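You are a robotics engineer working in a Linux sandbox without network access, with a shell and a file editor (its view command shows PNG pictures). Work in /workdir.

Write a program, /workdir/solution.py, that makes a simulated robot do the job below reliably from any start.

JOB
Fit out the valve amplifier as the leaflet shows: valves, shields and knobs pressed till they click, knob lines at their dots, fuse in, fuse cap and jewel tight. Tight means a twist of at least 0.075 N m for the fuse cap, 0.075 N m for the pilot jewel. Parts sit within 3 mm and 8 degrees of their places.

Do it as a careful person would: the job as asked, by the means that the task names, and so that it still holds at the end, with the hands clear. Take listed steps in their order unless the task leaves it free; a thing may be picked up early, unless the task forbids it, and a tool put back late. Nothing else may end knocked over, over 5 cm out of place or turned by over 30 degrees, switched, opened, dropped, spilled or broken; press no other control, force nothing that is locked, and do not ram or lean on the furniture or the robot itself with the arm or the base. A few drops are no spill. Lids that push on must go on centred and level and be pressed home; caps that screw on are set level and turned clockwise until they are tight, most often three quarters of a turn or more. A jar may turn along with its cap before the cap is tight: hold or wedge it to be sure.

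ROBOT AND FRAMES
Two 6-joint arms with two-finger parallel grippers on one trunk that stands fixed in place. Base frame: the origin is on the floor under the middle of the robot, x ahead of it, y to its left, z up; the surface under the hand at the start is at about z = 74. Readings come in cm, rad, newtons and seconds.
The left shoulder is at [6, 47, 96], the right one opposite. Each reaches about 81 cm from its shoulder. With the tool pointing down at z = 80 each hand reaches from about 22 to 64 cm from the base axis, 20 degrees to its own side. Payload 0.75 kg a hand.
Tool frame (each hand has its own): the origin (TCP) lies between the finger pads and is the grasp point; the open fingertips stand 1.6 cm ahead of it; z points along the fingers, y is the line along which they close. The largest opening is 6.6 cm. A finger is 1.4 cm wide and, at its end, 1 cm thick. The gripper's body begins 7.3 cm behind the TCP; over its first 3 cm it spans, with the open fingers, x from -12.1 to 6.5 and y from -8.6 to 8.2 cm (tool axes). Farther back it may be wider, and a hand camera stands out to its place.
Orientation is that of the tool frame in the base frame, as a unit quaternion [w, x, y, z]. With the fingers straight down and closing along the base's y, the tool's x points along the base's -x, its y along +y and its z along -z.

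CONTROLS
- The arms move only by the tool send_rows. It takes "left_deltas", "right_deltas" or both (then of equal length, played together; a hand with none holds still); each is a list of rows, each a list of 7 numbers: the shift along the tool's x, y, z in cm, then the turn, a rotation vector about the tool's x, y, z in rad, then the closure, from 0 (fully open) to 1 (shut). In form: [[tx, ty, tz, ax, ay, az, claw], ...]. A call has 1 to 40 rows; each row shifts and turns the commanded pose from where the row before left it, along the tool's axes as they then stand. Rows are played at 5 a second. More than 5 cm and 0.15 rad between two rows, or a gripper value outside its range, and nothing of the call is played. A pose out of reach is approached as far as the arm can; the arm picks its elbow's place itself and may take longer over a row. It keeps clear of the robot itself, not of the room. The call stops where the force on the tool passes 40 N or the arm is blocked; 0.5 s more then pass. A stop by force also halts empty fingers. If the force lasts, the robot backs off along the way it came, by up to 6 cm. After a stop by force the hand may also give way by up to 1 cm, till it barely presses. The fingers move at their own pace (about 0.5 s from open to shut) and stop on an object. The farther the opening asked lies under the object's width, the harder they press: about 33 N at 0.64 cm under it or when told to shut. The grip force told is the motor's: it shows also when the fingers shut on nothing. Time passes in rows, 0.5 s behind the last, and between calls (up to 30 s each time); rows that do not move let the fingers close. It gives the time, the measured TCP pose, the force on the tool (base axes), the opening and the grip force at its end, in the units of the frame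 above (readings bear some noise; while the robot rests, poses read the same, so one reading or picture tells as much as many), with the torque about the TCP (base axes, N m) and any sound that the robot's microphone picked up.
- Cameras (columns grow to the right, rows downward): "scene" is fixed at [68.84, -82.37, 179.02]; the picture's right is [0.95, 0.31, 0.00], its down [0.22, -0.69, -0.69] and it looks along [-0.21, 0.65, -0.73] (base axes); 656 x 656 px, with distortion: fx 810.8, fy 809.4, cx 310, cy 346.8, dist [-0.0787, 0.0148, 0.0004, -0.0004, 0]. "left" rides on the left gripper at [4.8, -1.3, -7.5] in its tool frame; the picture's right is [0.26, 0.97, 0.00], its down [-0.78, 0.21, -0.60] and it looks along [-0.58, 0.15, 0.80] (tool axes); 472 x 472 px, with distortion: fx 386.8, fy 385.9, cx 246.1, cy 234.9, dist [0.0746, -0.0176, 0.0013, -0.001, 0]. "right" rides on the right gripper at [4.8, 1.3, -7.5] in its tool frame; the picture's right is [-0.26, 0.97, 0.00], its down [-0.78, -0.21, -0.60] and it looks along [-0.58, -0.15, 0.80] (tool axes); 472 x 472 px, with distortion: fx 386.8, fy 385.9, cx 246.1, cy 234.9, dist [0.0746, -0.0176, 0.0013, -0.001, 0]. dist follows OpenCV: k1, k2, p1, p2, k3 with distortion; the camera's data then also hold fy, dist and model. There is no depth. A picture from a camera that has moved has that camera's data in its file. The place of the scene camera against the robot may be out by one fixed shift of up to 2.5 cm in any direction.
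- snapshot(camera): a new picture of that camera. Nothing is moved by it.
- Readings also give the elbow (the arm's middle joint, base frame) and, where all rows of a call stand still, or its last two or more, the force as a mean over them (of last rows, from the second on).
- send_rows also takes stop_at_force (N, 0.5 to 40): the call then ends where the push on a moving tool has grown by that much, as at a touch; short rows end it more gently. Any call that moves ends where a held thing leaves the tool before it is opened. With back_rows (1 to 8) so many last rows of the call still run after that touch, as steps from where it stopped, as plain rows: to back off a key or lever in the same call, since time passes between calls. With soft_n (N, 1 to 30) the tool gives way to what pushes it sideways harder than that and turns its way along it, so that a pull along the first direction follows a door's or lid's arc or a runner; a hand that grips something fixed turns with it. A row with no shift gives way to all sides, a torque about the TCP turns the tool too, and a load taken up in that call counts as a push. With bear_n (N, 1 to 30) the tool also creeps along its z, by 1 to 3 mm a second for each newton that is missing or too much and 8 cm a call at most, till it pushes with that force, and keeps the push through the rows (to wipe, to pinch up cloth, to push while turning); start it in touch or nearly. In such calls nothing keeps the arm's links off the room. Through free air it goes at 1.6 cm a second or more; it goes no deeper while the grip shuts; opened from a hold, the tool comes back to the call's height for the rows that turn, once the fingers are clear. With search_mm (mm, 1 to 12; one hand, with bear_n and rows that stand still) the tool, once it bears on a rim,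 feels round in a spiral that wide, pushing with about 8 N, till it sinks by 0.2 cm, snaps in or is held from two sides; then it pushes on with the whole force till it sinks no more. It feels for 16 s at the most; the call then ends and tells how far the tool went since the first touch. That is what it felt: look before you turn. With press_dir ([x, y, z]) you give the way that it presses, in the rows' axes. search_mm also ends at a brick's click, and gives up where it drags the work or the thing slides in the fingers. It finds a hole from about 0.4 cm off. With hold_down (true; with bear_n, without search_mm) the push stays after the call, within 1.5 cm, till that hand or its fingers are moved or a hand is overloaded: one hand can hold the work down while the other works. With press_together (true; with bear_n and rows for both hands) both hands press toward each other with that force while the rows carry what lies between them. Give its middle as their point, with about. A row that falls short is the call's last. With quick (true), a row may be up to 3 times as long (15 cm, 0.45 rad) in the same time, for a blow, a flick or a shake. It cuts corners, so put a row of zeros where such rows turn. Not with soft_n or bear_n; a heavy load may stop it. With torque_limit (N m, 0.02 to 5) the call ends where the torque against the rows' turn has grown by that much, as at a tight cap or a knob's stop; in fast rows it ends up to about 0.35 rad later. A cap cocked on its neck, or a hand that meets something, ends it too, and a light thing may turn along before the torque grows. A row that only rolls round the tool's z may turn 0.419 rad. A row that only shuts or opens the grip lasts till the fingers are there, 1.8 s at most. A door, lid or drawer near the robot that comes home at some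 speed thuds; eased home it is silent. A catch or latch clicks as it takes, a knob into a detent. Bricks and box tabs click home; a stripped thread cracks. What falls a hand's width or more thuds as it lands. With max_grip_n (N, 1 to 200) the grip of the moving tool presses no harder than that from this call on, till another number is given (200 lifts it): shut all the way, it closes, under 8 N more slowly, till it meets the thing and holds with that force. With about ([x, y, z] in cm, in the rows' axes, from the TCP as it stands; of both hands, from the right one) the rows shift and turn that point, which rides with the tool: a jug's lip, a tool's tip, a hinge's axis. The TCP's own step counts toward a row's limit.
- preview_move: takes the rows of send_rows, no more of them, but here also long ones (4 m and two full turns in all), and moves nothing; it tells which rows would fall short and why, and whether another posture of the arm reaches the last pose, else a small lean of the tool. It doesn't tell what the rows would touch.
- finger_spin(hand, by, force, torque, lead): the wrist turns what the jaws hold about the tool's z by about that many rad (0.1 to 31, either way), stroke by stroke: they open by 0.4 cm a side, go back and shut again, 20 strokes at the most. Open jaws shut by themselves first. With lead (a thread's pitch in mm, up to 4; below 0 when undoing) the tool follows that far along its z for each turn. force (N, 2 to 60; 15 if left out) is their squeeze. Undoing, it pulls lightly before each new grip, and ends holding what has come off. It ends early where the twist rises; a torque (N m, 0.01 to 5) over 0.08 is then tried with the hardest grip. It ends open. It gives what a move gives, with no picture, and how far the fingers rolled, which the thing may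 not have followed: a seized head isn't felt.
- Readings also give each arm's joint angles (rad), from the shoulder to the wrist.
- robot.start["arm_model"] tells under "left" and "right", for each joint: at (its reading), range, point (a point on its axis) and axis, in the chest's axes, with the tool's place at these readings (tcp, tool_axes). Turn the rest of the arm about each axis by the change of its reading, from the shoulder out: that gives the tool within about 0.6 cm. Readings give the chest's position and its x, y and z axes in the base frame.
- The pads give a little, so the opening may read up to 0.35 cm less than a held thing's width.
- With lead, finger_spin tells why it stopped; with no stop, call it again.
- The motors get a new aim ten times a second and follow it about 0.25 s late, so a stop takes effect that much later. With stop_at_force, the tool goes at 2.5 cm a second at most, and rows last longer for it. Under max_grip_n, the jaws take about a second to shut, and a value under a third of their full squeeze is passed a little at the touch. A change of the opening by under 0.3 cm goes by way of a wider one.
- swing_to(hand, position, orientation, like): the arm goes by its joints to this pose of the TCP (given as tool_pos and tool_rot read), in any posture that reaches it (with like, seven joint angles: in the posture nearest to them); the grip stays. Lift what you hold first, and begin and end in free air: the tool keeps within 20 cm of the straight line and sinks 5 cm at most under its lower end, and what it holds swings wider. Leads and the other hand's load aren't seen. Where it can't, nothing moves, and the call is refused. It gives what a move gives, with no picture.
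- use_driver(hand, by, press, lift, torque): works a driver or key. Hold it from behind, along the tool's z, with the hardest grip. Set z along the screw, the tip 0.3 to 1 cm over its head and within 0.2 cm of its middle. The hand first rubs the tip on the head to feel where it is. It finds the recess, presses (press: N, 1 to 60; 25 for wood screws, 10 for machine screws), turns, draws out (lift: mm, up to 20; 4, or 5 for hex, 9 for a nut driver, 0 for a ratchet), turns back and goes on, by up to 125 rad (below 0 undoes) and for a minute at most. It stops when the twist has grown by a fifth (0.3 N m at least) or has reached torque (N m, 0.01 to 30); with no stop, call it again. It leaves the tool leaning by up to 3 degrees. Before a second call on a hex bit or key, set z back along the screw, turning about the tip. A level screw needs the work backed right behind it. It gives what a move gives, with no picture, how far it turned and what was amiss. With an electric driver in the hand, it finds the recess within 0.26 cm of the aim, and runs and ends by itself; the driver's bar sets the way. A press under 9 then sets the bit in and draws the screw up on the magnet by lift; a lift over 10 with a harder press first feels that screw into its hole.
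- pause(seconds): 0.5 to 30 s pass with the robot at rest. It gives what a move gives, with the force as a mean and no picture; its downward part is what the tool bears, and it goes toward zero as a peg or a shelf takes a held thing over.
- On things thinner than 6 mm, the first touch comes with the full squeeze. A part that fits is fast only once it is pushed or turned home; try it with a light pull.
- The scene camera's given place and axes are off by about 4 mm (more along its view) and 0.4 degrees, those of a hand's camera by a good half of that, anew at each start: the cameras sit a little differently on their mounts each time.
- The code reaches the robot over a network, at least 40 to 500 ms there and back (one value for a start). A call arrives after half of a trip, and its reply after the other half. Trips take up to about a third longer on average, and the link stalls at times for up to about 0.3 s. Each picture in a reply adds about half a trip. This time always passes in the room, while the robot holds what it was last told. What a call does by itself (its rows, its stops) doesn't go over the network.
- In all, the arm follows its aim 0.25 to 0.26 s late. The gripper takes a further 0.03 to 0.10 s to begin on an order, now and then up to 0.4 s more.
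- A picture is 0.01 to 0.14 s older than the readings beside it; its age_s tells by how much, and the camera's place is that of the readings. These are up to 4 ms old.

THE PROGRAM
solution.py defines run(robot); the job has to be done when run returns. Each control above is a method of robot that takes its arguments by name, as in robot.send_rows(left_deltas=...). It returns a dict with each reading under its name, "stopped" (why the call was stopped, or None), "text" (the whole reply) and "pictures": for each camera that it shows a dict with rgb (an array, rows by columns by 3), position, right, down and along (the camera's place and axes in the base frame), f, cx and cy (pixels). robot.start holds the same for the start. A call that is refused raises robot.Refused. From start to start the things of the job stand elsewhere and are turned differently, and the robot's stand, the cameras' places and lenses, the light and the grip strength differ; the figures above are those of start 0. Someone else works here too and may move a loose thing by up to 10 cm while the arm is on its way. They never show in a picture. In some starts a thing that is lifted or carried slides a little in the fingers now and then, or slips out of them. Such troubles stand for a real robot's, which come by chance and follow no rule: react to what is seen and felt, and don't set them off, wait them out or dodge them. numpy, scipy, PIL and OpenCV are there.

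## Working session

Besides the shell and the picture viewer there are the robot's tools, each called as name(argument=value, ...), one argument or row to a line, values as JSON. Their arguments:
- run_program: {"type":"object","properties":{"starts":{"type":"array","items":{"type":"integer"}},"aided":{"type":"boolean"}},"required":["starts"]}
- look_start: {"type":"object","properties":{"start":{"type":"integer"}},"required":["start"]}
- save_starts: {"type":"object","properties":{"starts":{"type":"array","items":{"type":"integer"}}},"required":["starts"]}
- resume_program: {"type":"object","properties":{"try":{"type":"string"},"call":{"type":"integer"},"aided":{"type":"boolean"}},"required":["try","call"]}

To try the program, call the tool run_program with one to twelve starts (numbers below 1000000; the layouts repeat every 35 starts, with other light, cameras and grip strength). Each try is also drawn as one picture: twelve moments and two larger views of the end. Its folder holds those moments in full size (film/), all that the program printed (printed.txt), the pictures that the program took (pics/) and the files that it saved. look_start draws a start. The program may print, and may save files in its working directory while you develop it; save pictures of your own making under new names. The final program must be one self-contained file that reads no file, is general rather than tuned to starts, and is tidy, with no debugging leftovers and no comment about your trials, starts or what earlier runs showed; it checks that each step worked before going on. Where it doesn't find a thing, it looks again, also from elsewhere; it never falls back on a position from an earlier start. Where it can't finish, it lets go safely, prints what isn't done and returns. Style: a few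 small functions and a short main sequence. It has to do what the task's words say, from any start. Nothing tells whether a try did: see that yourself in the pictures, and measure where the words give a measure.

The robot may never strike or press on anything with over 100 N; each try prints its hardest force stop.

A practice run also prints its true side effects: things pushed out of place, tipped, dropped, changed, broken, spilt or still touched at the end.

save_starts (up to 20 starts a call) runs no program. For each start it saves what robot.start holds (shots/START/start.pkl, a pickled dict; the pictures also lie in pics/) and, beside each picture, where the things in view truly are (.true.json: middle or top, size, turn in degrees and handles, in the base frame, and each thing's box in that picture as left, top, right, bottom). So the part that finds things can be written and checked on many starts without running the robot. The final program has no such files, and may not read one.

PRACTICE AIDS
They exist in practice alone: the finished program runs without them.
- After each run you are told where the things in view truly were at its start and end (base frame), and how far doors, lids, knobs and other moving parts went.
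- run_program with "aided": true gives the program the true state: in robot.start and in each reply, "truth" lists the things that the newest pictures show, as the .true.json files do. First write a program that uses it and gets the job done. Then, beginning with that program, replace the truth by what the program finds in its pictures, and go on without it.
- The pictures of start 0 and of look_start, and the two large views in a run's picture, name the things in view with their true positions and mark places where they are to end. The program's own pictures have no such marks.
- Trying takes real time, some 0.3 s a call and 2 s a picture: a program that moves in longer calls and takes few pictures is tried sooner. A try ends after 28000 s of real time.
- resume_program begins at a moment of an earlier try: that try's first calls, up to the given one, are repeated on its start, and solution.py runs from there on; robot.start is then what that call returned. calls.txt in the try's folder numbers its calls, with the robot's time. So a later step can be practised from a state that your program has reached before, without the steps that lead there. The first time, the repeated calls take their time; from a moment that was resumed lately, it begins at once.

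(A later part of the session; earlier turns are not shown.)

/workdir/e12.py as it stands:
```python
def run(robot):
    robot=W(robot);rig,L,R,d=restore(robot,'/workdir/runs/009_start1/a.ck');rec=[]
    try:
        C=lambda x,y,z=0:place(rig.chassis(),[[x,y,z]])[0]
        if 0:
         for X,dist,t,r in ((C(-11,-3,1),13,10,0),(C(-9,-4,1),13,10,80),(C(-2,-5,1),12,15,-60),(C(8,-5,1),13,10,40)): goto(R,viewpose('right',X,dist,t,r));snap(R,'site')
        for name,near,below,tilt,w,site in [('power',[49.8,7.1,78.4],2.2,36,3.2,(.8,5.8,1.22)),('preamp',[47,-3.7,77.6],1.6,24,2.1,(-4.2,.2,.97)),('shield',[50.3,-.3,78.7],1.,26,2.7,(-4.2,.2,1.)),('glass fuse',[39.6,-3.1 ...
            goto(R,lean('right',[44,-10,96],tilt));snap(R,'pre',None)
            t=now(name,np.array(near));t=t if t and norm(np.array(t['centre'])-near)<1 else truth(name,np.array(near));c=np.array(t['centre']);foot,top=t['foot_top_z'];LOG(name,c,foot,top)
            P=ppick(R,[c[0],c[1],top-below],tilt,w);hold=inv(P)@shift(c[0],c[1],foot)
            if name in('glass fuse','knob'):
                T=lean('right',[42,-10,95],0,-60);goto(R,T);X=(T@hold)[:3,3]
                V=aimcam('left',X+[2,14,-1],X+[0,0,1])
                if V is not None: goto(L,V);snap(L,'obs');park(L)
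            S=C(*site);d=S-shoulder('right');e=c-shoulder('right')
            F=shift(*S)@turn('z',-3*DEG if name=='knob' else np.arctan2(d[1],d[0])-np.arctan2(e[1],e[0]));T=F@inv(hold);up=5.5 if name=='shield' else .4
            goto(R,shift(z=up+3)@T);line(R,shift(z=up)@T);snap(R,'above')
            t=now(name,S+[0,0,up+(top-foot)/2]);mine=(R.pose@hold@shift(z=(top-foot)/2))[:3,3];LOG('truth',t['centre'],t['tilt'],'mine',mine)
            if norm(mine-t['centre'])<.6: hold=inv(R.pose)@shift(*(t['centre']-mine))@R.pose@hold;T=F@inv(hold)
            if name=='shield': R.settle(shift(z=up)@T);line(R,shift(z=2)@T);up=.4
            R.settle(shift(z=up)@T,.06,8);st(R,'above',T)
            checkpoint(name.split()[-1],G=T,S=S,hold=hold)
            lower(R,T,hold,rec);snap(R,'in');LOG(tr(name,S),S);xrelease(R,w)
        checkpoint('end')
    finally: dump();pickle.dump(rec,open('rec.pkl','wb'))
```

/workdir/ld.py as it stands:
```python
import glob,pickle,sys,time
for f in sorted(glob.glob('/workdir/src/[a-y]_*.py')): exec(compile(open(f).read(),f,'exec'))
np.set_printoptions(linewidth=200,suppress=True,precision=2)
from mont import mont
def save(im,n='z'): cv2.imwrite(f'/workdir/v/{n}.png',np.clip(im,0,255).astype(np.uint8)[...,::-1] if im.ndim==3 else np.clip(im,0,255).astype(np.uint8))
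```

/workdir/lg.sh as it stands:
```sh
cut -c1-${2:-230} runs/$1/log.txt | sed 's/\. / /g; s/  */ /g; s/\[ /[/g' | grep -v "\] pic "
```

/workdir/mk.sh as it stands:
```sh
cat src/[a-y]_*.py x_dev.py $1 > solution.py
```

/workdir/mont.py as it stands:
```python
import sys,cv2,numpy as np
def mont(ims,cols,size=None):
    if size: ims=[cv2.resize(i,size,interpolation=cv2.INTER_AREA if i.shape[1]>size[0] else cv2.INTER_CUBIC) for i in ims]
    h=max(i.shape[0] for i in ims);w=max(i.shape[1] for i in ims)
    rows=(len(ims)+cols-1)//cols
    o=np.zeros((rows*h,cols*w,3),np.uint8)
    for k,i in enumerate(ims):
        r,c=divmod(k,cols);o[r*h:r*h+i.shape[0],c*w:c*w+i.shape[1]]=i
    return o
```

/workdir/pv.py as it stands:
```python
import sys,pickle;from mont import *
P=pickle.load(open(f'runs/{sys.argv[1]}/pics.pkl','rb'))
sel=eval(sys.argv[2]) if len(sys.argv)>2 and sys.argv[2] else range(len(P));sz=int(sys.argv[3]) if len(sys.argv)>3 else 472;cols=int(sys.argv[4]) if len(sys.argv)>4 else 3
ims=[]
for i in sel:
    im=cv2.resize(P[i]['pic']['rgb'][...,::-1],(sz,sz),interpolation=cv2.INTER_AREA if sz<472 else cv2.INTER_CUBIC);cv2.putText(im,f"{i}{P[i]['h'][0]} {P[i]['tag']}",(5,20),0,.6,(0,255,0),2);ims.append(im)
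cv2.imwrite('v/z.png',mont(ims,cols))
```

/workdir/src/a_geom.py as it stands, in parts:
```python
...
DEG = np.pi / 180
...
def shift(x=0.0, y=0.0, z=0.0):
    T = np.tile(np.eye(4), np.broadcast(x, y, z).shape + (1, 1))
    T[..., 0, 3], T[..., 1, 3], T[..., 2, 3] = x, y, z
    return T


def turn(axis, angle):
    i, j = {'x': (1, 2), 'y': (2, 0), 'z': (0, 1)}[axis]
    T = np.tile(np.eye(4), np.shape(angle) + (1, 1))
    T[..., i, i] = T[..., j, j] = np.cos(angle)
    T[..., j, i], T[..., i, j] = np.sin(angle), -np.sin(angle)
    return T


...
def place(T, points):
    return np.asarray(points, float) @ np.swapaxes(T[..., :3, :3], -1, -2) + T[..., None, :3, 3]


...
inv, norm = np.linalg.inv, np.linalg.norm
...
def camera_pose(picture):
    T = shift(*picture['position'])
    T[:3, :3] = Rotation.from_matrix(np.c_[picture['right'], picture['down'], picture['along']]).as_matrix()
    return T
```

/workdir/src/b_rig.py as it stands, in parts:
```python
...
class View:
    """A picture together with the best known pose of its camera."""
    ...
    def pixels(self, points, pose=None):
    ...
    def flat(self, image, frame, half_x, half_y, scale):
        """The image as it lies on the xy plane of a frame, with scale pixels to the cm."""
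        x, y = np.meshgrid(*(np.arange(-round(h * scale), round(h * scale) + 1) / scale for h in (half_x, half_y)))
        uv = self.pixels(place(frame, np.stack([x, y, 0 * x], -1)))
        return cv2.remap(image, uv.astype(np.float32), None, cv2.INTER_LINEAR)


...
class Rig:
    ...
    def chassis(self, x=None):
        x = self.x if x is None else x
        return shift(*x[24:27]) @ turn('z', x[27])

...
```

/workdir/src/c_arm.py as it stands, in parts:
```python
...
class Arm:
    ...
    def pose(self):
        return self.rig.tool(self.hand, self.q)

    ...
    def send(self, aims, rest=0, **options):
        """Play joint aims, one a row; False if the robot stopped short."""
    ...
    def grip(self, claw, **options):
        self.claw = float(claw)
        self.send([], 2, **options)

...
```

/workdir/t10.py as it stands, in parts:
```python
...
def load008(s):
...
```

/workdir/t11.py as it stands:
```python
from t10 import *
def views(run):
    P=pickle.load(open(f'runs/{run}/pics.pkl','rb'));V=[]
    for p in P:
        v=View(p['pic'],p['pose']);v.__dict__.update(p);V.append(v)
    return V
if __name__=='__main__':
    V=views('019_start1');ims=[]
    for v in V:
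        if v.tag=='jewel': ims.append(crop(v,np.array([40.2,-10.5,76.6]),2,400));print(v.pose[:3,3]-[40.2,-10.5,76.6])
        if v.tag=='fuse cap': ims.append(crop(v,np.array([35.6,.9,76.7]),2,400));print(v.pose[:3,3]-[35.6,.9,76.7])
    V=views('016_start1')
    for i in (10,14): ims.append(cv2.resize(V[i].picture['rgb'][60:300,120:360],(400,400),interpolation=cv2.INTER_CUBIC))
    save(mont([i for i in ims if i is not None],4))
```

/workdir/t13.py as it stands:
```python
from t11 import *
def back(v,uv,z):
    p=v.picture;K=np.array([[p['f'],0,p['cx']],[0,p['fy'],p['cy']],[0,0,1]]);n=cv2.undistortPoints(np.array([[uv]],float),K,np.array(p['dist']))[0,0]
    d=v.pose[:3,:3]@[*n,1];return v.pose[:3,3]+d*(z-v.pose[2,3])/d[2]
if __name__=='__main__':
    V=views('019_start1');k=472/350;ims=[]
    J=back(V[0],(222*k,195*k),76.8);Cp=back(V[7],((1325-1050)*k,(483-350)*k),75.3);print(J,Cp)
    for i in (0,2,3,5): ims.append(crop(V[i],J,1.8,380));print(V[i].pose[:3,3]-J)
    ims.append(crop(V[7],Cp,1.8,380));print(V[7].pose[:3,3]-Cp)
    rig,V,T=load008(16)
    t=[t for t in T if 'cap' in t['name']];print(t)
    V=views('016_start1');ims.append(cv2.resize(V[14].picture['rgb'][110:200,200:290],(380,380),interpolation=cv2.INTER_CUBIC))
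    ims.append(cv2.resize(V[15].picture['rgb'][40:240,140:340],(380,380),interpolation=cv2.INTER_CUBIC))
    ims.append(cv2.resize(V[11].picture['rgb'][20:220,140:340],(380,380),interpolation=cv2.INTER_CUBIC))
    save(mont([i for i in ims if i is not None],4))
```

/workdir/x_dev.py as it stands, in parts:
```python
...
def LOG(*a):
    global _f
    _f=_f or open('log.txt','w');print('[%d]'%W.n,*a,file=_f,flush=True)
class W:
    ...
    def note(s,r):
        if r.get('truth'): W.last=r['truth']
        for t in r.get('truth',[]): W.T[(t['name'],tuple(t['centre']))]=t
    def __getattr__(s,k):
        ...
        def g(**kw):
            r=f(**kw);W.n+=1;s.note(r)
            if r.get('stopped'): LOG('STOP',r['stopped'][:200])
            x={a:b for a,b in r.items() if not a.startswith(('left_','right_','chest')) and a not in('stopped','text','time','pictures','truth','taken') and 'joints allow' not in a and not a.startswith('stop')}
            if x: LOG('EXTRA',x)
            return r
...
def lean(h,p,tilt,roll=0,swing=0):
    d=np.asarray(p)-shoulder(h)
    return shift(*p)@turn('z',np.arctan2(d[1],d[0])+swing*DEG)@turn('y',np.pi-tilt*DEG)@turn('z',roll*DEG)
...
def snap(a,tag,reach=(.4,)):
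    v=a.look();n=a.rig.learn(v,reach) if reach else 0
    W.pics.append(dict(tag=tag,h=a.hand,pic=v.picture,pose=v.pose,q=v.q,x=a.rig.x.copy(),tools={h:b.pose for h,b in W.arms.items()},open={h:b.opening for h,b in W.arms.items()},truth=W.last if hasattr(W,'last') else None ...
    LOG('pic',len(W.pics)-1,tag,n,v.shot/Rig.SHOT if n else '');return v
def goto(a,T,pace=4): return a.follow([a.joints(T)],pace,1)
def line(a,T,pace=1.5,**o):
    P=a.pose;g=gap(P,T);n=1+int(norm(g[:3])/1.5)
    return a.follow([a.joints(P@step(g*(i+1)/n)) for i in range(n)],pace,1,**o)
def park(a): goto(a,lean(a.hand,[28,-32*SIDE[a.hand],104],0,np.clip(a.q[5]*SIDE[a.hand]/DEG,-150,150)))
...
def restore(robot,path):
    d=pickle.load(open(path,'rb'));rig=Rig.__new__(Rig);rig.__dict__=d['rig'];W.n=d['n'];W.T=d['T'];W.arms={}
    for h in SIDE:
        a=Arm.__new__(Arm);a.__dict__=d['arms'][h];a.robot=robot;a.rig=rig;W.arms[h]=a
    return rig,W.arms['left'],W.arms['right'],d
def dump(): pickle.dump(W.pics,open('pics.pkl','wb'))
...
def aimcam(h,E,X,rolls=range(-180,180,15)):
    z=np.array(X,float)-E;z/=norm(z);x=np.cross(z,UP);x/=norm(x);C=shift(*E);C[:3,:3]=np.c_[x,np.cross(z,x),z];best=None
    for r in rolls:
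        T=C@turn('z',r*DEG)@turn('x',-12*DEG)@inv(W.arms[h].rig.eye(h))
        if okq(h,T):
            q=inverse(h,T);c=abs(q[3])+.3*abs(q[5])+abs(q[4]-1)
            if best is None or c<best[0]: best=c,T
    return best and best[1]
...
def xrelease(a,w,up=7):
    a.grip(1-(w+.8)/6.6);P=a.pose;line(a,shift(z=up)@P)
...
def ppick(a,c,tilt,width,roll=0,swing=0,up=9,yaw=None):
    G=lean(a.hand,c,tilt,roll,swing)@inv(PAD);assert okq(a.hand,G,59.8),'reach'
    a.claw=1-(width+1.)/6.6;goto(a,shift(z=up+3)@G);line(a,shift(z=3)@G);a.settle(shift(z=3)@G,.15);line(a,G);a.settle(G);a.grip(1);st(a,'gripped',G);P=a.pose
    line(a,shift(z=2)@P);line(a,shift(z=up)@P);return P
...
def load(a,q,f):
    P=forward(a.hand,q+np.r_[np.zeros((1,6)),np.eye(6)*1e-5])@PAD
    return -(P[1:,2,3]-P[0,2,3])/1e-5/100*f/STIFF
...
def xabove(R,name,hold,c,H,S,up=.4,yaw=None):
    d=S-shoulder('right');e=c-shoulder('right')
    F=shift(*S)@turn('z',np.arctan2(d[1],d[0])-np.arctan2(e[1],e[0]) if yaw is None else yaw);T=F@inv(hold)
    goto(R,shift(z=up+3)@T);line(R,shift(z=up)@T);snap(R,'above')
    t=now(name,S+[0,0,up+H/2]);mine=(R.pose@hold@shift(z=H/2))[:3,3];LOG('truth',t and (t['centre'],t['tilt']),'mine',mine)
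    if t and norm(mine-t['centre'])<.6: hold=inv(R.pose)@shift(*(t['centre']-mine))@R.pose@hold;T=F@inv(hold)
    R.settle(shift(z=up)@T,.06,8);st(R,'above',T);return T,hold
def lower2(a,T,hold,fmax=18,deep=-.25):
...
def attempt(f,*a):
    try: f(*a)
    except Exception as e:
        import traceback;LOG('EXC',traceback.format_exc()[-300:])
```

View /workdir/v/z.png

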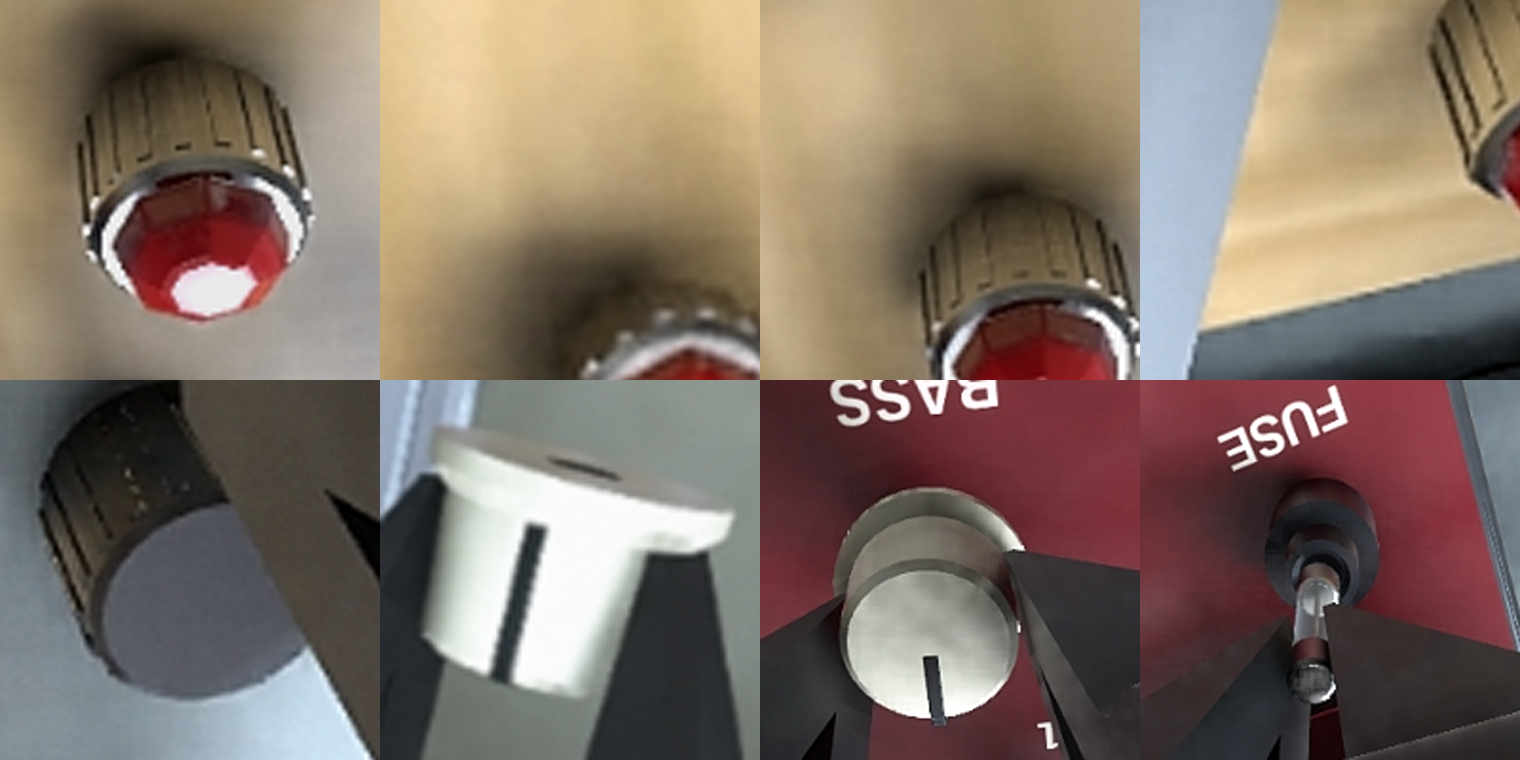

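```bash
cd /workdir && cat > t14.py <<'E'
from ld import *
import json
def shot(s):
    st=pickle.load(open(f'shots/{s}/start.pkl','rb'));T=[]
    for f in glob.glob(f'shots/{s}/pics/*.true.json'):
        j=json.load(open(f));T+=j if isinstance(j,list) else j.get('things',[])
    return st,T
if __name__=='__main__':
  ims=[]
  for s in (0,1,4,11,20,26,28,19):
    st,T=shot(s);p=st['pictures']['scene'];v=View(p,camera_pose(p));f=[t for t in T if 'glass fuse' in t['name']];f=f[0]['centre'] if f else [46.7,4,0]
    F=shift(f[0],f[1],74)@turn('z',-45*DEG)@shift(12,8);im=v.flat(v.rgb,F,48,38,4)[::-1].copy()
    for x in range(-30,61,10):
        for y in range(-30,47,10): cv2.circle(im,((x-12+48)*4,(38-y+8)*4),1+(x==0 and y==0)*2,(0,255,0),-1)
    cv2.putText(im,str(s),(5,20),0,.6,(0,255,0),2);ims.append(im);print(s,f,p['position'],[ (t['name'],t['centre'],t['size'],t['yaw'],t['tilt']) for t in T if 'leaf' in t['name'] or 'rack' in t['name']][:2])
  save(mont(ims,4))
E
python t14.py
```

```text
0 [39.6, 11.0, 76.0] [ 68.84 -82.37 179.02] []
1 [39.6, -3.1, 76.0] [  53.13 -101.95  183.83] []
4 [46.7, 4, 0] [ 66.62 -77.01 147.57] []
11 [46.7, 11.0, 76.0] [-35.16  15.63 169.48] []
20 [46.7, -3.1, 76.0] [-20.26 -20.42 137.77] []
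26 [46.7, 4.0, 76.0] [ 100.77 -101.44  172.75] []
28 [46.7, 4.0, 76.0] [ 83.56 -98.23 173.52] []
19 [39.6, 4.0, 76.0] [  71.4  -111.31  166.58] []
```

View /workdir/v/z.png

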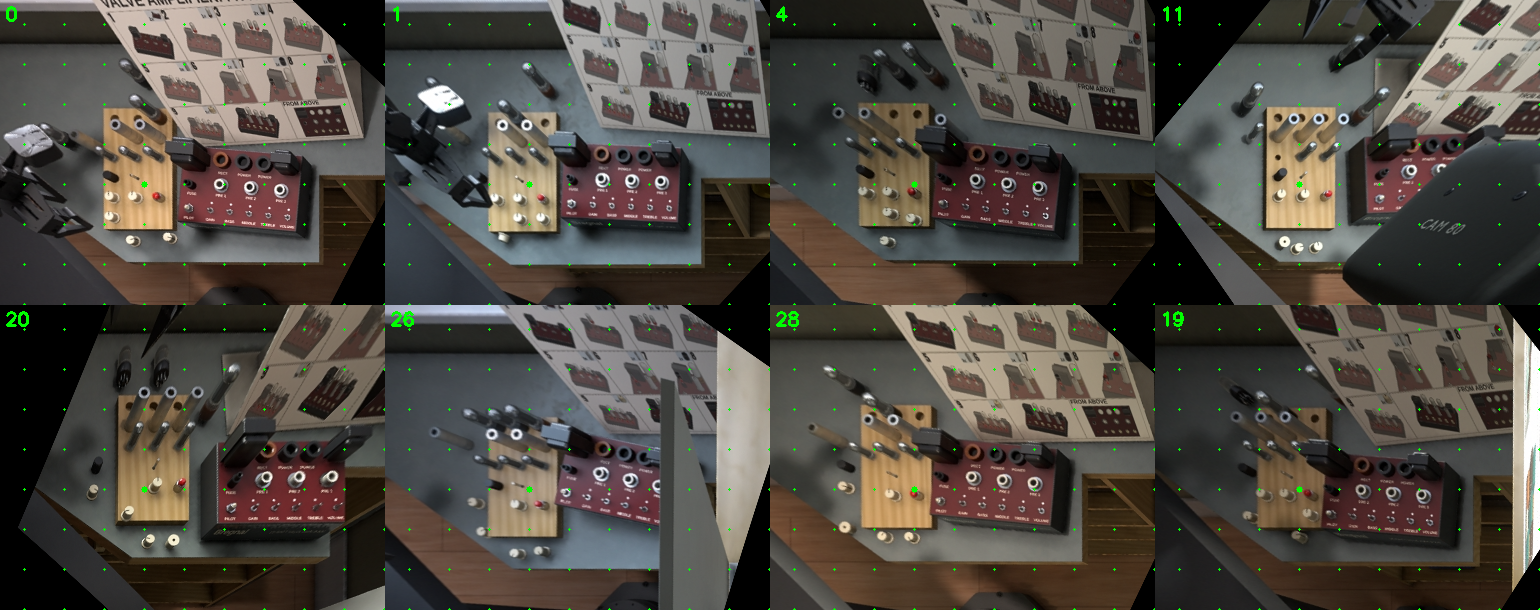

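```bash
cd /workdir && cat > t15.py <<'E'
from t14 import *
seen=set()
def show(t,w):
    k=(t['name'],tuple(t['centre']))
    if k not in seen and not any(n in t['name'] for n in('valve shield','power valve','preamp','rectifier','knob','chassis','glass fuse')): seen.add(k);print(w,{a:b for a,b in t.items() if a!='box'})
for s in range(35):
    for t in shot(s)[1]: show(t,s)
for f in glob.glob('runs/*/pics.pkl'):
    for p in pickle.load(open(f,'rb')):
        for t in p.get('truth') or []: show(t,f[5:15])
for f in glob.glob('runs/008*/log.pkl'):
    for t in pickle.load(open(f,'rb'))[1]: show(t,f[5:16])
E
python t15.py | cut -c1-220 | head -40
```

```text
4 {'name': 'fuse cap', 'centre': [42.7, 7.9, 76.7], 'size': [2.1, 2.1, 2.2], 'yaw': -45.0, 'tilt': 0, 'foot_top_z': [75.6, 77.8]}
011_start1 {'name': 'fuse cap', 'centre': [33.0, 5.5, 75.1], 'size': [2.1, 2.1, 2.2], 'yaw': -172.0, 'tilt': 0, 'foot_top_z': [74.0, 76.2]}
008_start14 {'name': 'fuse cap', 'centre': [32.6, 7.4, 75.1], 'size': [2.1, 2.1, 2.2], 'yaw': -134.0, 'tilt': 0, 'foot_top_z': [74.0, 76.2]}
```

```bash
cd /workdir && cat > t15.py <<'E'
from t14 import *
ims=[]
for s in (1,11):
    ims.append(shot(s)[0]['pictures']['scene']['rgb'])
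save(mont(ims,2))
E
python t15.py
```

```text
(no output)
```

View /workdir/v/z.png

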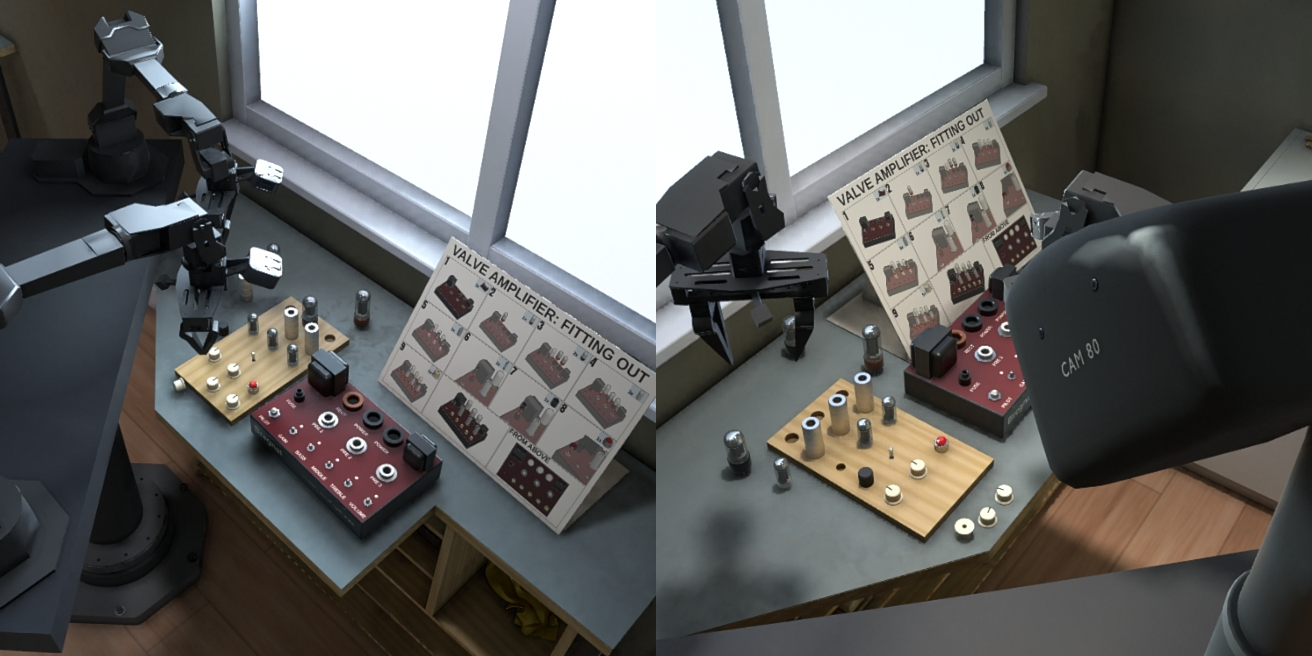

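```bash
cd /workdir && cat > t15.py <<'E'
from t14 import *
from t13 import back
st,T=shot(1);p=st['pictures']['scene'];v=View(p,camera_pose(p));ch=shift(56.4,-23.4,0)@turn('z',-48*DEG);tr=shift(39.6,-3.1,0)@turn('z',-45*DEG)
# shift of the scene camera from known points
for uv,X in (((254,352),[39.6,-3.1,77.6]),((363,291),[59.9,8.2,83]),((311,326),[50.3,-.3,81.8])): print(back(v,uv,X[2])-X)
BL,BR=back(v,(379,380),74.2),back(v,(558,533),74.2);print(place(inv(ch),[BL,BR]),norm(BL-BR))
for z in (96,98,100,102): print(place(inv(ch),[back(v,(452,236),z)]))
print('sill front top edge')
for z in (90,95,100): print(place(inv(tr),[back(v,(218,126),z),back(v,(420,264),z)]))
print('table back',place(inv(tr),[back(v,(290,225),74),back(v,(400,300),74)]))
st,T=shot(11);p=st['pictures']['scene'];v=View(p,camera_pose(p));ch=shift(64.5,-8.5,0)@turn('z',-43*DEG);tr=shift(46.7,11,0)@turn('z',-45*DEG)
print(back(v,(891-656,448),77.6)-[46.7,11,77.6])
for z in (96,98,100,102): print(place(inv(ch),[back(v,(827-656,195),z),back(v,(988-656,99),z)]))
print(place(inv(ch),[back(v,(826-656,318),74),back(v,(906-656,357),75)]))
for z in (90,95,100): print(place(inv(tr),[back(v,(0,346),z),back(v,(1047-656,88),z)]))
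E
python t15.py
```

```text
[-0.28  0.47  0.  ]
[-0.49  0.73  0.  ]
[-0.5   0.66  0.  ]
[[-8.94 16.42 74.2 ]
 [32.92 15.97 74.2 ]] 41.86614844562612
[[-12.45  35.9   96.  ]]
[[-10.89  33.83  98.  ]]
[[ -9.32  31.76 100.  ]]
[[ -7.76  29.69 102.  ]]
sill front top edge
[[-50.83  32.69  90.  ]
 [ 12.63  29.73  90.  ]]
[[-43.89  27.74  95.  ]
 [ 16.19  24.93  95.  ]]
[[-36.95  22.78 100.  ]
 [ 19.75  20.13 100.  ]]
table back [[-27.95  33.74  74.  ]
 [  5.97  33.5   74.  ]]
[0.07 0.96 0.  ]
[[-0.54 34.35 96.  ]
 [44.66 30.96 96.  ]]
[[-2.96 32.04 98.  ]
 [41.02 28.75 98.  ]]
[[ -5.37  29.74 100.  ]
 [ 37.37  26.54 100.  ]]
[[ -7.79  27.43 102.  ]
 [ 33.72  24.33 102.  ]]
[[-6.09 32.98 74.  ]
 [-7.6  14.31 75.  ]]
[[-13.01  33.05  90.  ]
 [ 92.73  30.81  90.  ]]
[[-16.04  27.54  95.  ]
 [ 83.04  25.43  95.  ]]
[[-19.07  22.02 100.  ]
 [ 73.36  20.06 100.  ]]
```

```bash
cd /workdir && cat > t16.py <<'E'
from t10 import *
from t14 import shot
ys=np.arange(20,45,.1);zs=np.arange(72,104,.1);acc=0;cnt=0
VV=[]
for s in (16,11,20,14):
    rig,V,T=load008(s);f=[t for t in T if 'glass fuse' in t['name']][0]['centre'];tr=shift(f[0],f[1],0)@turn('z',-45*DEG)
    VV+=[(v,tr) for v in V.values()]
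for v,tr in VV:
    g=cv2.GaussianBlur(np.log(v.rgb.mean(2)+10),(0,0),1.2);Y,Z=np.meshgrid(ys,zs);a=0;n=0
    for x in range(-25,6,3):
        P=place(tr,np.stack([x+0*Y,Y,Z],-1));uv=v.pixels(P).astype(np.float32);ok=(uv.min(-1)>3)&(uv.max(-1)<468)&((P-v.pose[:3,3])@v.pose[:3,2]>5)
        im=cv2.remap(g,uv,None,cv2.INTER_LINEAR);gy,gx=np.gradient(im);a=a+np.stack([gx,gy])*ok;n=n+ok
    m=norm(a,axis=0)/np.maximum(n,1);acc=acc+m/(m+.03)*(n>3);cnt=cnt+(n>3)
im=cv2.resize((acc/(cnt+2)*500)[::-1],None,fx=3,fy=3);im=np.clip(np.dstack([im]*3),0,255).astype(np.uint8).copy()
for y in range(20,45,2): cv2.putText(im,str(y),((y-20)*30,955),0,.4,(0,255,0));cv2.line(im,((y-20)*30,930),((y-20)*30,945),(0,255,0))
for z in range(74,104,2): cv2.putText(im,str(z),(0,960-(z-72)*30),0,.4,(0,255,0));cv2.line(im,(0,960-(z-72)*30),(30,960-(z-72)*30),(0,255,0))
save(im)
E
python t16.py
```

```text
(no output)
```

View /workdir/v/z.png

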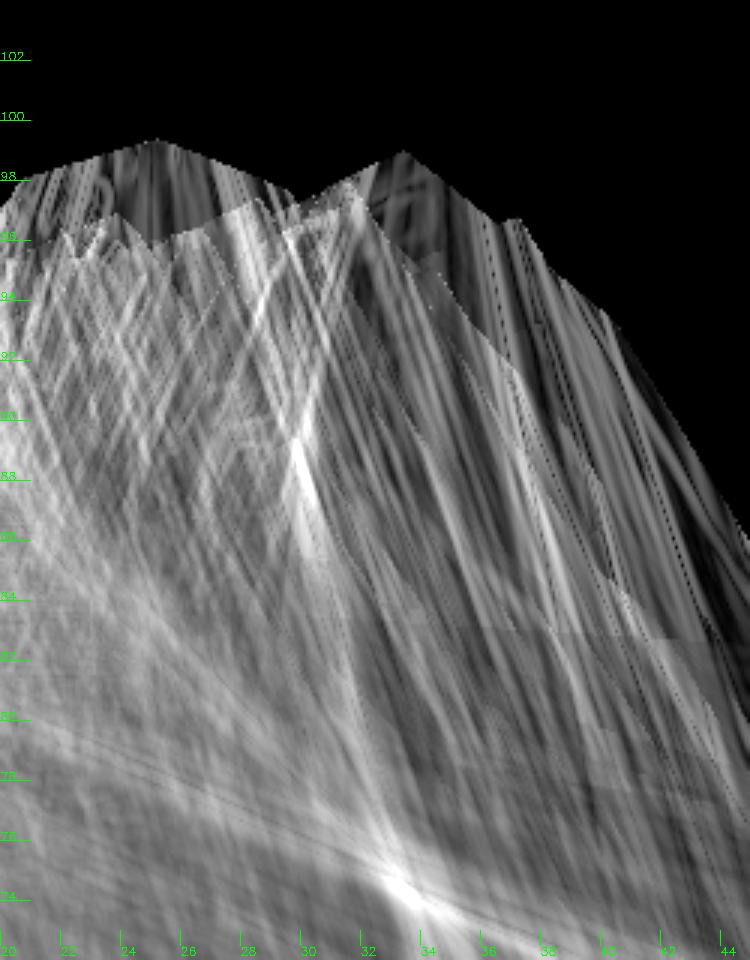

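```bash
cd /workdir && cat > e13.py <<'E'
def run(robot):
    global PAD
    robot=W(robot);rig,L,R,d=restore(robot,'/workdir/runs/009_start1/a.ck');rec=[]
    C=lambda x,y,z=0:place(rig.chassis(),[[x,y,z]])[0]
    def screw(name,c,H,site,own):
        global PAD
        c=np.array(c);goto(R,lean('right',[c[0],c[1],92],0));snap(R,'pre',None);LOG(tr(name,c))
        PAD=shift(0.1,0,1.);P=ppick(R,[c[0],c[1],c[2]+1.1],0,2.1);hold=inv(P)@shift(*c);S=C(*site)
        T=lean('right',[42,-10,95],0,-60);goto(R,T);X=(T@hold)[:3,3]
        V=aimcam('left',X+[2,15,-4],X+[0,0,1])
        if V is not None: goto(L,V);snap(L,'obs',None);park(L)
        T,hold=xabove(R,name,hold,c,H,S,.5);lower2(R,T,hold,3,9);snap(R,'on',None);LOG(tr(name,S),S)
        if not own:
          for k in range(4):
            r=robot.finger_spin(hand='right',by=3.2,torque=.1,lead=1.);R.note(r);R.aim=R.q;LOG(r['text'][:420]);st(R,'spun',T);snap(R,'spun',None);LOG(tr(name,S))
        else:
          for s in range(4):
            for k in range(12):
                R.send([R.aim+[0,0,0,0,0,.13],R.aim+[0,0,0,0,0,.26]],1);r=R.reply
                LOG(s,k,((R.pose@hold)[:3,3]-S).round(2)*10,'lag',((R.aim-R.q)*1e3).round(0),'T',r['right_wrist_torque'][2],r.get('heard',''))
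                if R.aim[5]>2.6 or (R.aim-R.q)[5]>.02: break
            snap(R,'spun',None);LOG(tr(name,S))
            if (R.aim-R.q)[5]>.02: break
            R.grip(1-3/6.6);R.send(list(np.linspace(R.aim,R.aim-[0,0,0,0,0,3],25)[1:]));R.grip(1)
        R.claw=1-3.1/6.6;xrelease(R,2.3);snap(R,'after',None)
    try:
        attempt(screw,'jewel',[40.15,-10.5,75.6],2,(-11.2,-5.75,1.5),0)
        attempt(screw,'fuse cap',[33,5.5,74],2.2,(-11,-.4,2.15),1)
    finally: dump()
E
sh mk.sh e13.py
```

```text
(no output)
```

resume_program(
  try="009_start1",
  call=65,
  aided=true,
)

```text
start 1: the program ran to its end; ended at 167 s after 55 calls; force stops 0; side effects: none; picture: runs/020_start1/film.png
truly, at the start (base frame, cm): amplifier chassis middle [56.4, -23.4, 79.7], turned -48.0 degrees; glass fuse middle [39.6, -3.1, 76.0], turned -45.0 degrees; rectifier valve middle [59.9, 8.2, 78.6], turned -65.0 degrees; power valve middle [41.8, 23.2, 77.9], turned 86.0 degrees; power valve middle [49.8, 7.1, 78.4], turned -45.0 degrees; preamp valve middle [39.0, 4.2, 77.6], turned -45.0 degrees; valve shield middle [36.6, 15.6, 77.1], turned -166.0 degrees; preamp valve middle [43.0, 0.3, 77.6], turned -45.0 degrees; valve shield middle [46.4, 3.7, 78.7], turned -45.0 degrees; preamp valve middle [47.0, -3.7, 77.6], turned -45.0 degrees; valve shield middle [50.3, -0.3, 78.7], turned -45.0 degrees; pointer knob middle [26.4, -9.4, 75.0], turned 122.0 degrees; pointer knob middle [32.8, -9.9, 76.4], turned -45.0 degrees; pointer knob middle [36.8, -13.9, 76.4], turned -45.0 degrees; pointer knob middle [32.2, -2.5, 76.4], turned -45.0 degrees; pointer knob middle [36.2, -6.5, 76.4], turned -45.0 degrees
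truly, at the end (base frame, cm): amplifier chassis middle [56.4, -23.4, 79.7], turned -48.0 degrees; glass fuse middle [39.6, -3.1, 76.0], turned -45.0 degrees; rectifier valve middle [59.9, 8.2, 78.6], turned -65.0 degrees; power valve middle [41.8, 23.2, 77.9], turned 86.0 degrees; power valve middle [49.8, 7.1, 78.4], turned -45.0 degrees; preamp valve middle [39.0, 4.2, 77.6], turned -45.0 degrees; valve shield middle [36.6, 15.6, 77.1], turned -166.0 degrees; preamp valve middle [43.0, 0.3, 77.6], turned -45.0 degrees; valve shield middle [46.4, 3.7, 78.7], turned -45.0 degrees; preamp valve middle [47.0, -3.7, 77.6], turned -45.0 degrees; valve shield middle [50.3, -0.3, 78.7], turned -45.0 degrees; pointer knob middle [26.4, -9.4, 75.0], turned 122.0 degrees; pointer knob middle [32.8, -9.9, 76.4], turned -45.0 degrees; pointer knob middle [36.8, -13.9, 76.4], turned -45.0 degrees; pointer knob middle [32.2, -2.5, 76.4], turned -45.0 degrees; pointer knob middle [36.2, -6.5, 76.4], turned -45.0 degrees
```

```bash
cd /workdir && sh lg.sh 020_start1 430; python pv.py 020_start1 "" 280 6
```

```text
[67] None
[80] gripped p [-0.33 0.01 -0.22] [-0.17 -0.22 0.29] F [-8.4 -8.8 2.1] T [0.23 -0.19 -0.01] o 0.0 25.9 lag [-5 9 -5 8 4 -6.]
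[89] truth None mine [44.82 -18.81 82.81]
[97] above p [-0.43 -1.34 3.84] [-0.1 0.09 -0.06] F [-3.2 -1.5 2.2] T [0.1 -0.18 0.01] o 0.0 25.8 lag [-0 8 5 -3 1 1.]
[98] f 0 [-1.1 -2 1.1] rot [-0.4 0.2 -0.1] F [-8 -7 3.] lag [1 10 -2 2 -6 -1.] 
[99] f 0 [0.6 -0 -1 ] rot [0 0 -0.2] F [-4 -3 5.] lag [2 9 1 0 -5 -2.] 
[100] f 0 [1 0.6 -3.2] rot [0.2 -0.1 -0.2] F [-3 -3 3.] lag [2 9 2 -1 -3 -1.] 
[101] f 0 [1.4 0.9 -5.8] rot [0.2 -0.1 -0.2] F [-3 -4 3.] lag [2 6 4 -1 -3 -1.] 
[102] f 0 [1.7 1 -8.2] rot [0.2 -0.1 -0.2] F [-3 -3 4.] lag [3 6 6 -1 -4 -1.] 
[103] f 0 [1.8 1.1 -9.6] rot [0.2 -0.1 -0.2] F [-2 -2 4.] lag [3 7 7 -1 -7 -1.] 
[104] f 0 [1.9 1.2 -10 ] rot [0.2 -0.1 -0.2] F [-1 -1 9.] lag [3 9 9 -1 -10 -1.] 
[105] f 3 [2 1.1 -10.1] rot [0.2 -0.2 -0.2] F [-5 -4 10.] lag [3 15 10 -1 -8 -1.] 
[107] None [44.63 -18.94 81.2 ]
[108] STOP the jaws are shut, and hold nothing
[108] EXTRA {'fingers rolled': 0.0, 'strokes': 0}
[108] time: 154.5
left_tool_pos: [26.91, 32.33, 104.48]
left_tool_rot: [0.023, 0.926, 0.375, -0.028]
left_contact_force: [3.8, -2.6, -0.7]
left_mean force: [3.82, -2.6, -0.2]
left_wrist_torque: [-0.04, -0.04, -0.02]
left_opening: 6.6
left_grip_force: 0.1
left_joint angles: [0.557, -0.344, 0.0, 1.976, 0.07, 1.506, -1.822]
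left_elbow: [2.1, 49.39, 126.37]
right_tool_pos: [44.9, -18.92, 82.21]
right_tool_rot: [-0.004, -0.29, 
[108] spun p [1.85 1.01 -10.01] [0.09 -0.09 -0.05] F [0.9 0.8 5.9] T [-0.12 0.1 0.01] o 0.0 26.1 lag [0 0 0 0 0 0.]
[109] None
[110] STOP the jaws are shut, and hold nothing
[110] EXTRA {'fingers rolled': 0.0, 'strokes': 0}
[110] time: 156.6
left_tool_pos: [26.9, 32.34, 104.49]
left_tool_rot: [0.023, 0.926, 0.375, -0.028]
left_contact_force: [3.2, -2.8, -0.1]
left_mean force: [3.64, -2.43, -0.28]
left_wrist_torque: [-0.06, -0.04, 0.0]
left_opening: 6.6
left_grip_force: 0.1
left_joint angles: [0.557, -0.344, 0.0, 1.976, 0.07, 1.506, -1.822]
left_elbow: [2.1, 49.39, 126.37]
right_tool_pos: [44.9, -18.92, 82.21]
right_tool_rot: [-0.004, -0.29, 0
[110] spun p [1.85 1.01 -10.01] [0.09 -0.09 -0.05] F [0.7 -0.1 5.9] T [-0.14 0.08 0.03] o 0.0 25.3 lag [0 0 0 0 0 0.]
[111] None
[112] STOP the jaws are shut, and hold nothing
[112] EXTRA {'fingers rolled': 0.0, 'strokes': 0}
[112] time: 158.7
left_tool_pos: [26.9, 32.34, 104.5]
left_tool_rot: [0.023, 0.926, 0.375, -0.028]
left_contact_force: [3.3, -2.5, 1.3]
left_mean force: [3.33, -2.24, -0.02]
left_wrist_torque: [-0.04, -0.05, -0.02]
left_opening: 6.6
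left_grip_force: 0.0
left_joint angles: [0.557, -0.344, 0.0, 1.976, 0.07, 1.506, -1.822]
left_elbow: [2.33, 49.59, 126.34]
right_tool_pos: [44.9, -18.92, 82.21]
right_tool_rot: [-0.004, -0.29, 
[112] spun p [1.85 1.01 -10.02] [0.19 -0.06 -0.05] F [-0.1 0.3 6.4] T [-0.16 0.04 0.02] o 0.0 26.0 lag [0 0 0 0 0 0.]
[113] None
[114] STOP the jaws are shut, and hold nothing
[114] EXTRA {'fingers rolled': 0.0, 'strokes': 0}
[114] time: 160.9
left_tool_pos: [26.93, 32.34, 104.54]
left_tool_rot: [0.023, 0.926, 0.375, -0.028]
left_contact_force: [3.2, -2.1, -0.3]
left_mean force: [3.11, -2.0, -0.23]
left_wrist_torque: [-0.04, -0.01, -0.01]
left_opening: 6.6
left_grip_force: 0.0
left_joint angles: [0.557, -0.346, 0.0, 1.976, 0.07, 1.506, -1.822]
left_elbow: [1.98, 49.26, 126.16]
right_tool_pos: [44.9, -18.92, 82.21]
right_tool_rot: [-0.004, -0.29
[114] spun p [1.85 1.01 -10.02] [0.19 -0.06 -0.05] F [0.6 0.9 5.2] T [-0.14 0.09 0.07] o 0.0 25.5 lag [0 0 0 0 0 0.]
[115] None
[120] None
[120] EXC )@shift(*c);S=C(*site)
 ~~~~~^^^^^^^^^^^^^^^^^^^^^^^^^^^^^^
 File "solution.py", line 479, in ppick
 G=lean(a.hand,c,tilt,roll,swing)@inv(PAD);assert okq(a.hand,G,59.8),'reach'
 ~~~^^^^^^^^^^^^^^^
AssertionError: reach
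```

```bash
cd /workdir && python pv.py 020_start1 "[0,1,2,9]" 330 4; cat > t15.py <<'E'
from t14 import *
from t13 import back
st,T=shot(1);p=st['pictures']['scene'];v=View(p,camera_pose(p))
for z in (84,87,90): print([back(v,uv,z) for uv in ((183,140),(57,650),(120,400))])
print(st['arm_model']['right'][0] if isinstance(st['arm_model']['right'],list) else st['arm_model']['right'])
E
python t15.py | cut -c1-400
```

```text
[array([17.53, 59.54, 84.  ]), array([ 18.87, -62.63,  84.  ]), array([ 18.87, -20.27,  84.  ])]
[array([18.6 , 54.69, 87.  ]), array([ 19.9 , -63.81,  87.  ]), array([ 19.9 , -22.72,  87.  ])]
[array([19.67, 49.84, 90.  ]), array([ 20.93, -64.99,  90.  ]), array([ 20.93, -25.18,  90.  ])]
{'at': [0.70023, 0.1014, 0.0, 1.56172, 0.00017, 1.48737, 0.69831], 'range': [[-3.05433, 3.05433], [-1.81514, 1.22173], [0.0, 0.0], [0.03491, 3.10669], [-3.05433, 3.05433], [-1.8326, 2.19911], [-3.05433, 3.05433]], 'point': [[6.0, -47.0, -4.8], [6.0, -47.0, 0.0], [6.0, -47.0, 0.0], [12.85, -41.22, 29.24], [28.08, -28.39, 27.4], [35.7, -21.97, 26.47], [35.62, -22.03, 16.0]], 'axis': [[0.0, 0.0, 1.0]
```

View /workdir/v/z.png

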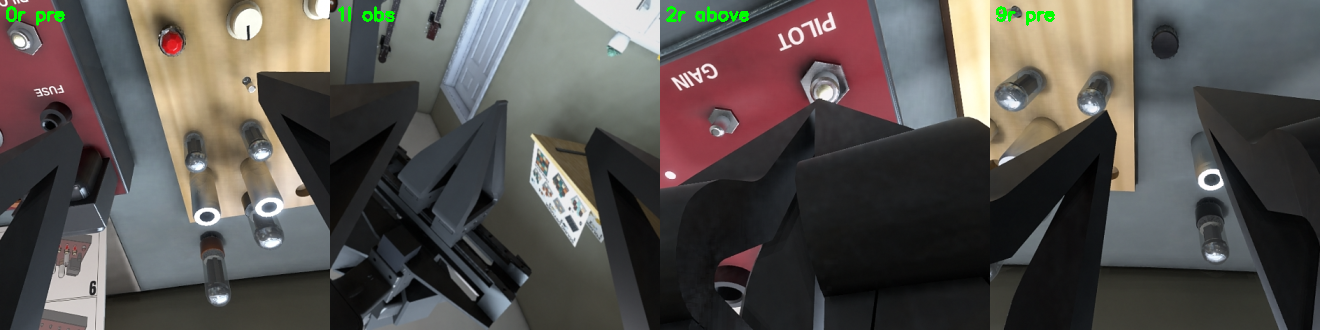

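```bash
cd /workdir && cat > t16.py <<'E'
from t10 import *
from t14 import shot
ys=np.arange(8,33,.1);zs=np.arange(72,104,.1);acc=0;cnt=0
VV=[]
for s in (16,11,20,14):
    rig,V,T=load008(s);VV+=list(V.values())[::2]
for s in range(35):
    p=shot(s)[0]['pictures']['scene'];VV.append(View(p,camera_pose(p)))
for v in VV:
    g=cv2.GaussianBlur(np.log(v.rgb.mean(2)+10),(0,0),1.2);Y,Z=np.meshgrid(ys,zs);a=0;n=0
    for x in range(-25,26,5):
        P=np.stack([Y,x+0*Y,Z],-1);uv=v.pixels(P).astype(np.float32);ok=(uv.min(-1)>3)&(uv.max(-1)<len(g)-4)&((P-v.pose[:3,3])@v.pose[:3,2]>5)
        im=cv2.remap(g,uv,None,cv2.INTER_LINEAR);gy,gx=np.gradient(im);a=a+np.stack([gx,gy])*ok;n=n+ok
    m=norm(a,axis=0)/np.maximum(n,1);acc=acc+m/(m+.03)*(n>3);cnt=cnt+(n>3)
im=cv2.resize((acc/(cnt+2)*700)[::-1],None,fx=2,fy=2);im=np.clip(np.dstack([im]*3),0,255).astype(np.uint8).copy()
for y in range(8,33,2): cv2.putText(im,str(y),((y-8)*20,635),0,.4,(0,255,0));cv2.line(im,((y-8)*20,610),((y-8)*20,625),(0,255,0))
for z in range(74,104,2): cv2.putText(im,str(z),(0,640-(z-72)*20),0,.4,(0,255,0));cv2.line(im,(0,640-(z-72)*20),(30,640-(z-72)*20),(0,255,0))
save(im)
E
python t16.py
```

```text
(no output)
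```

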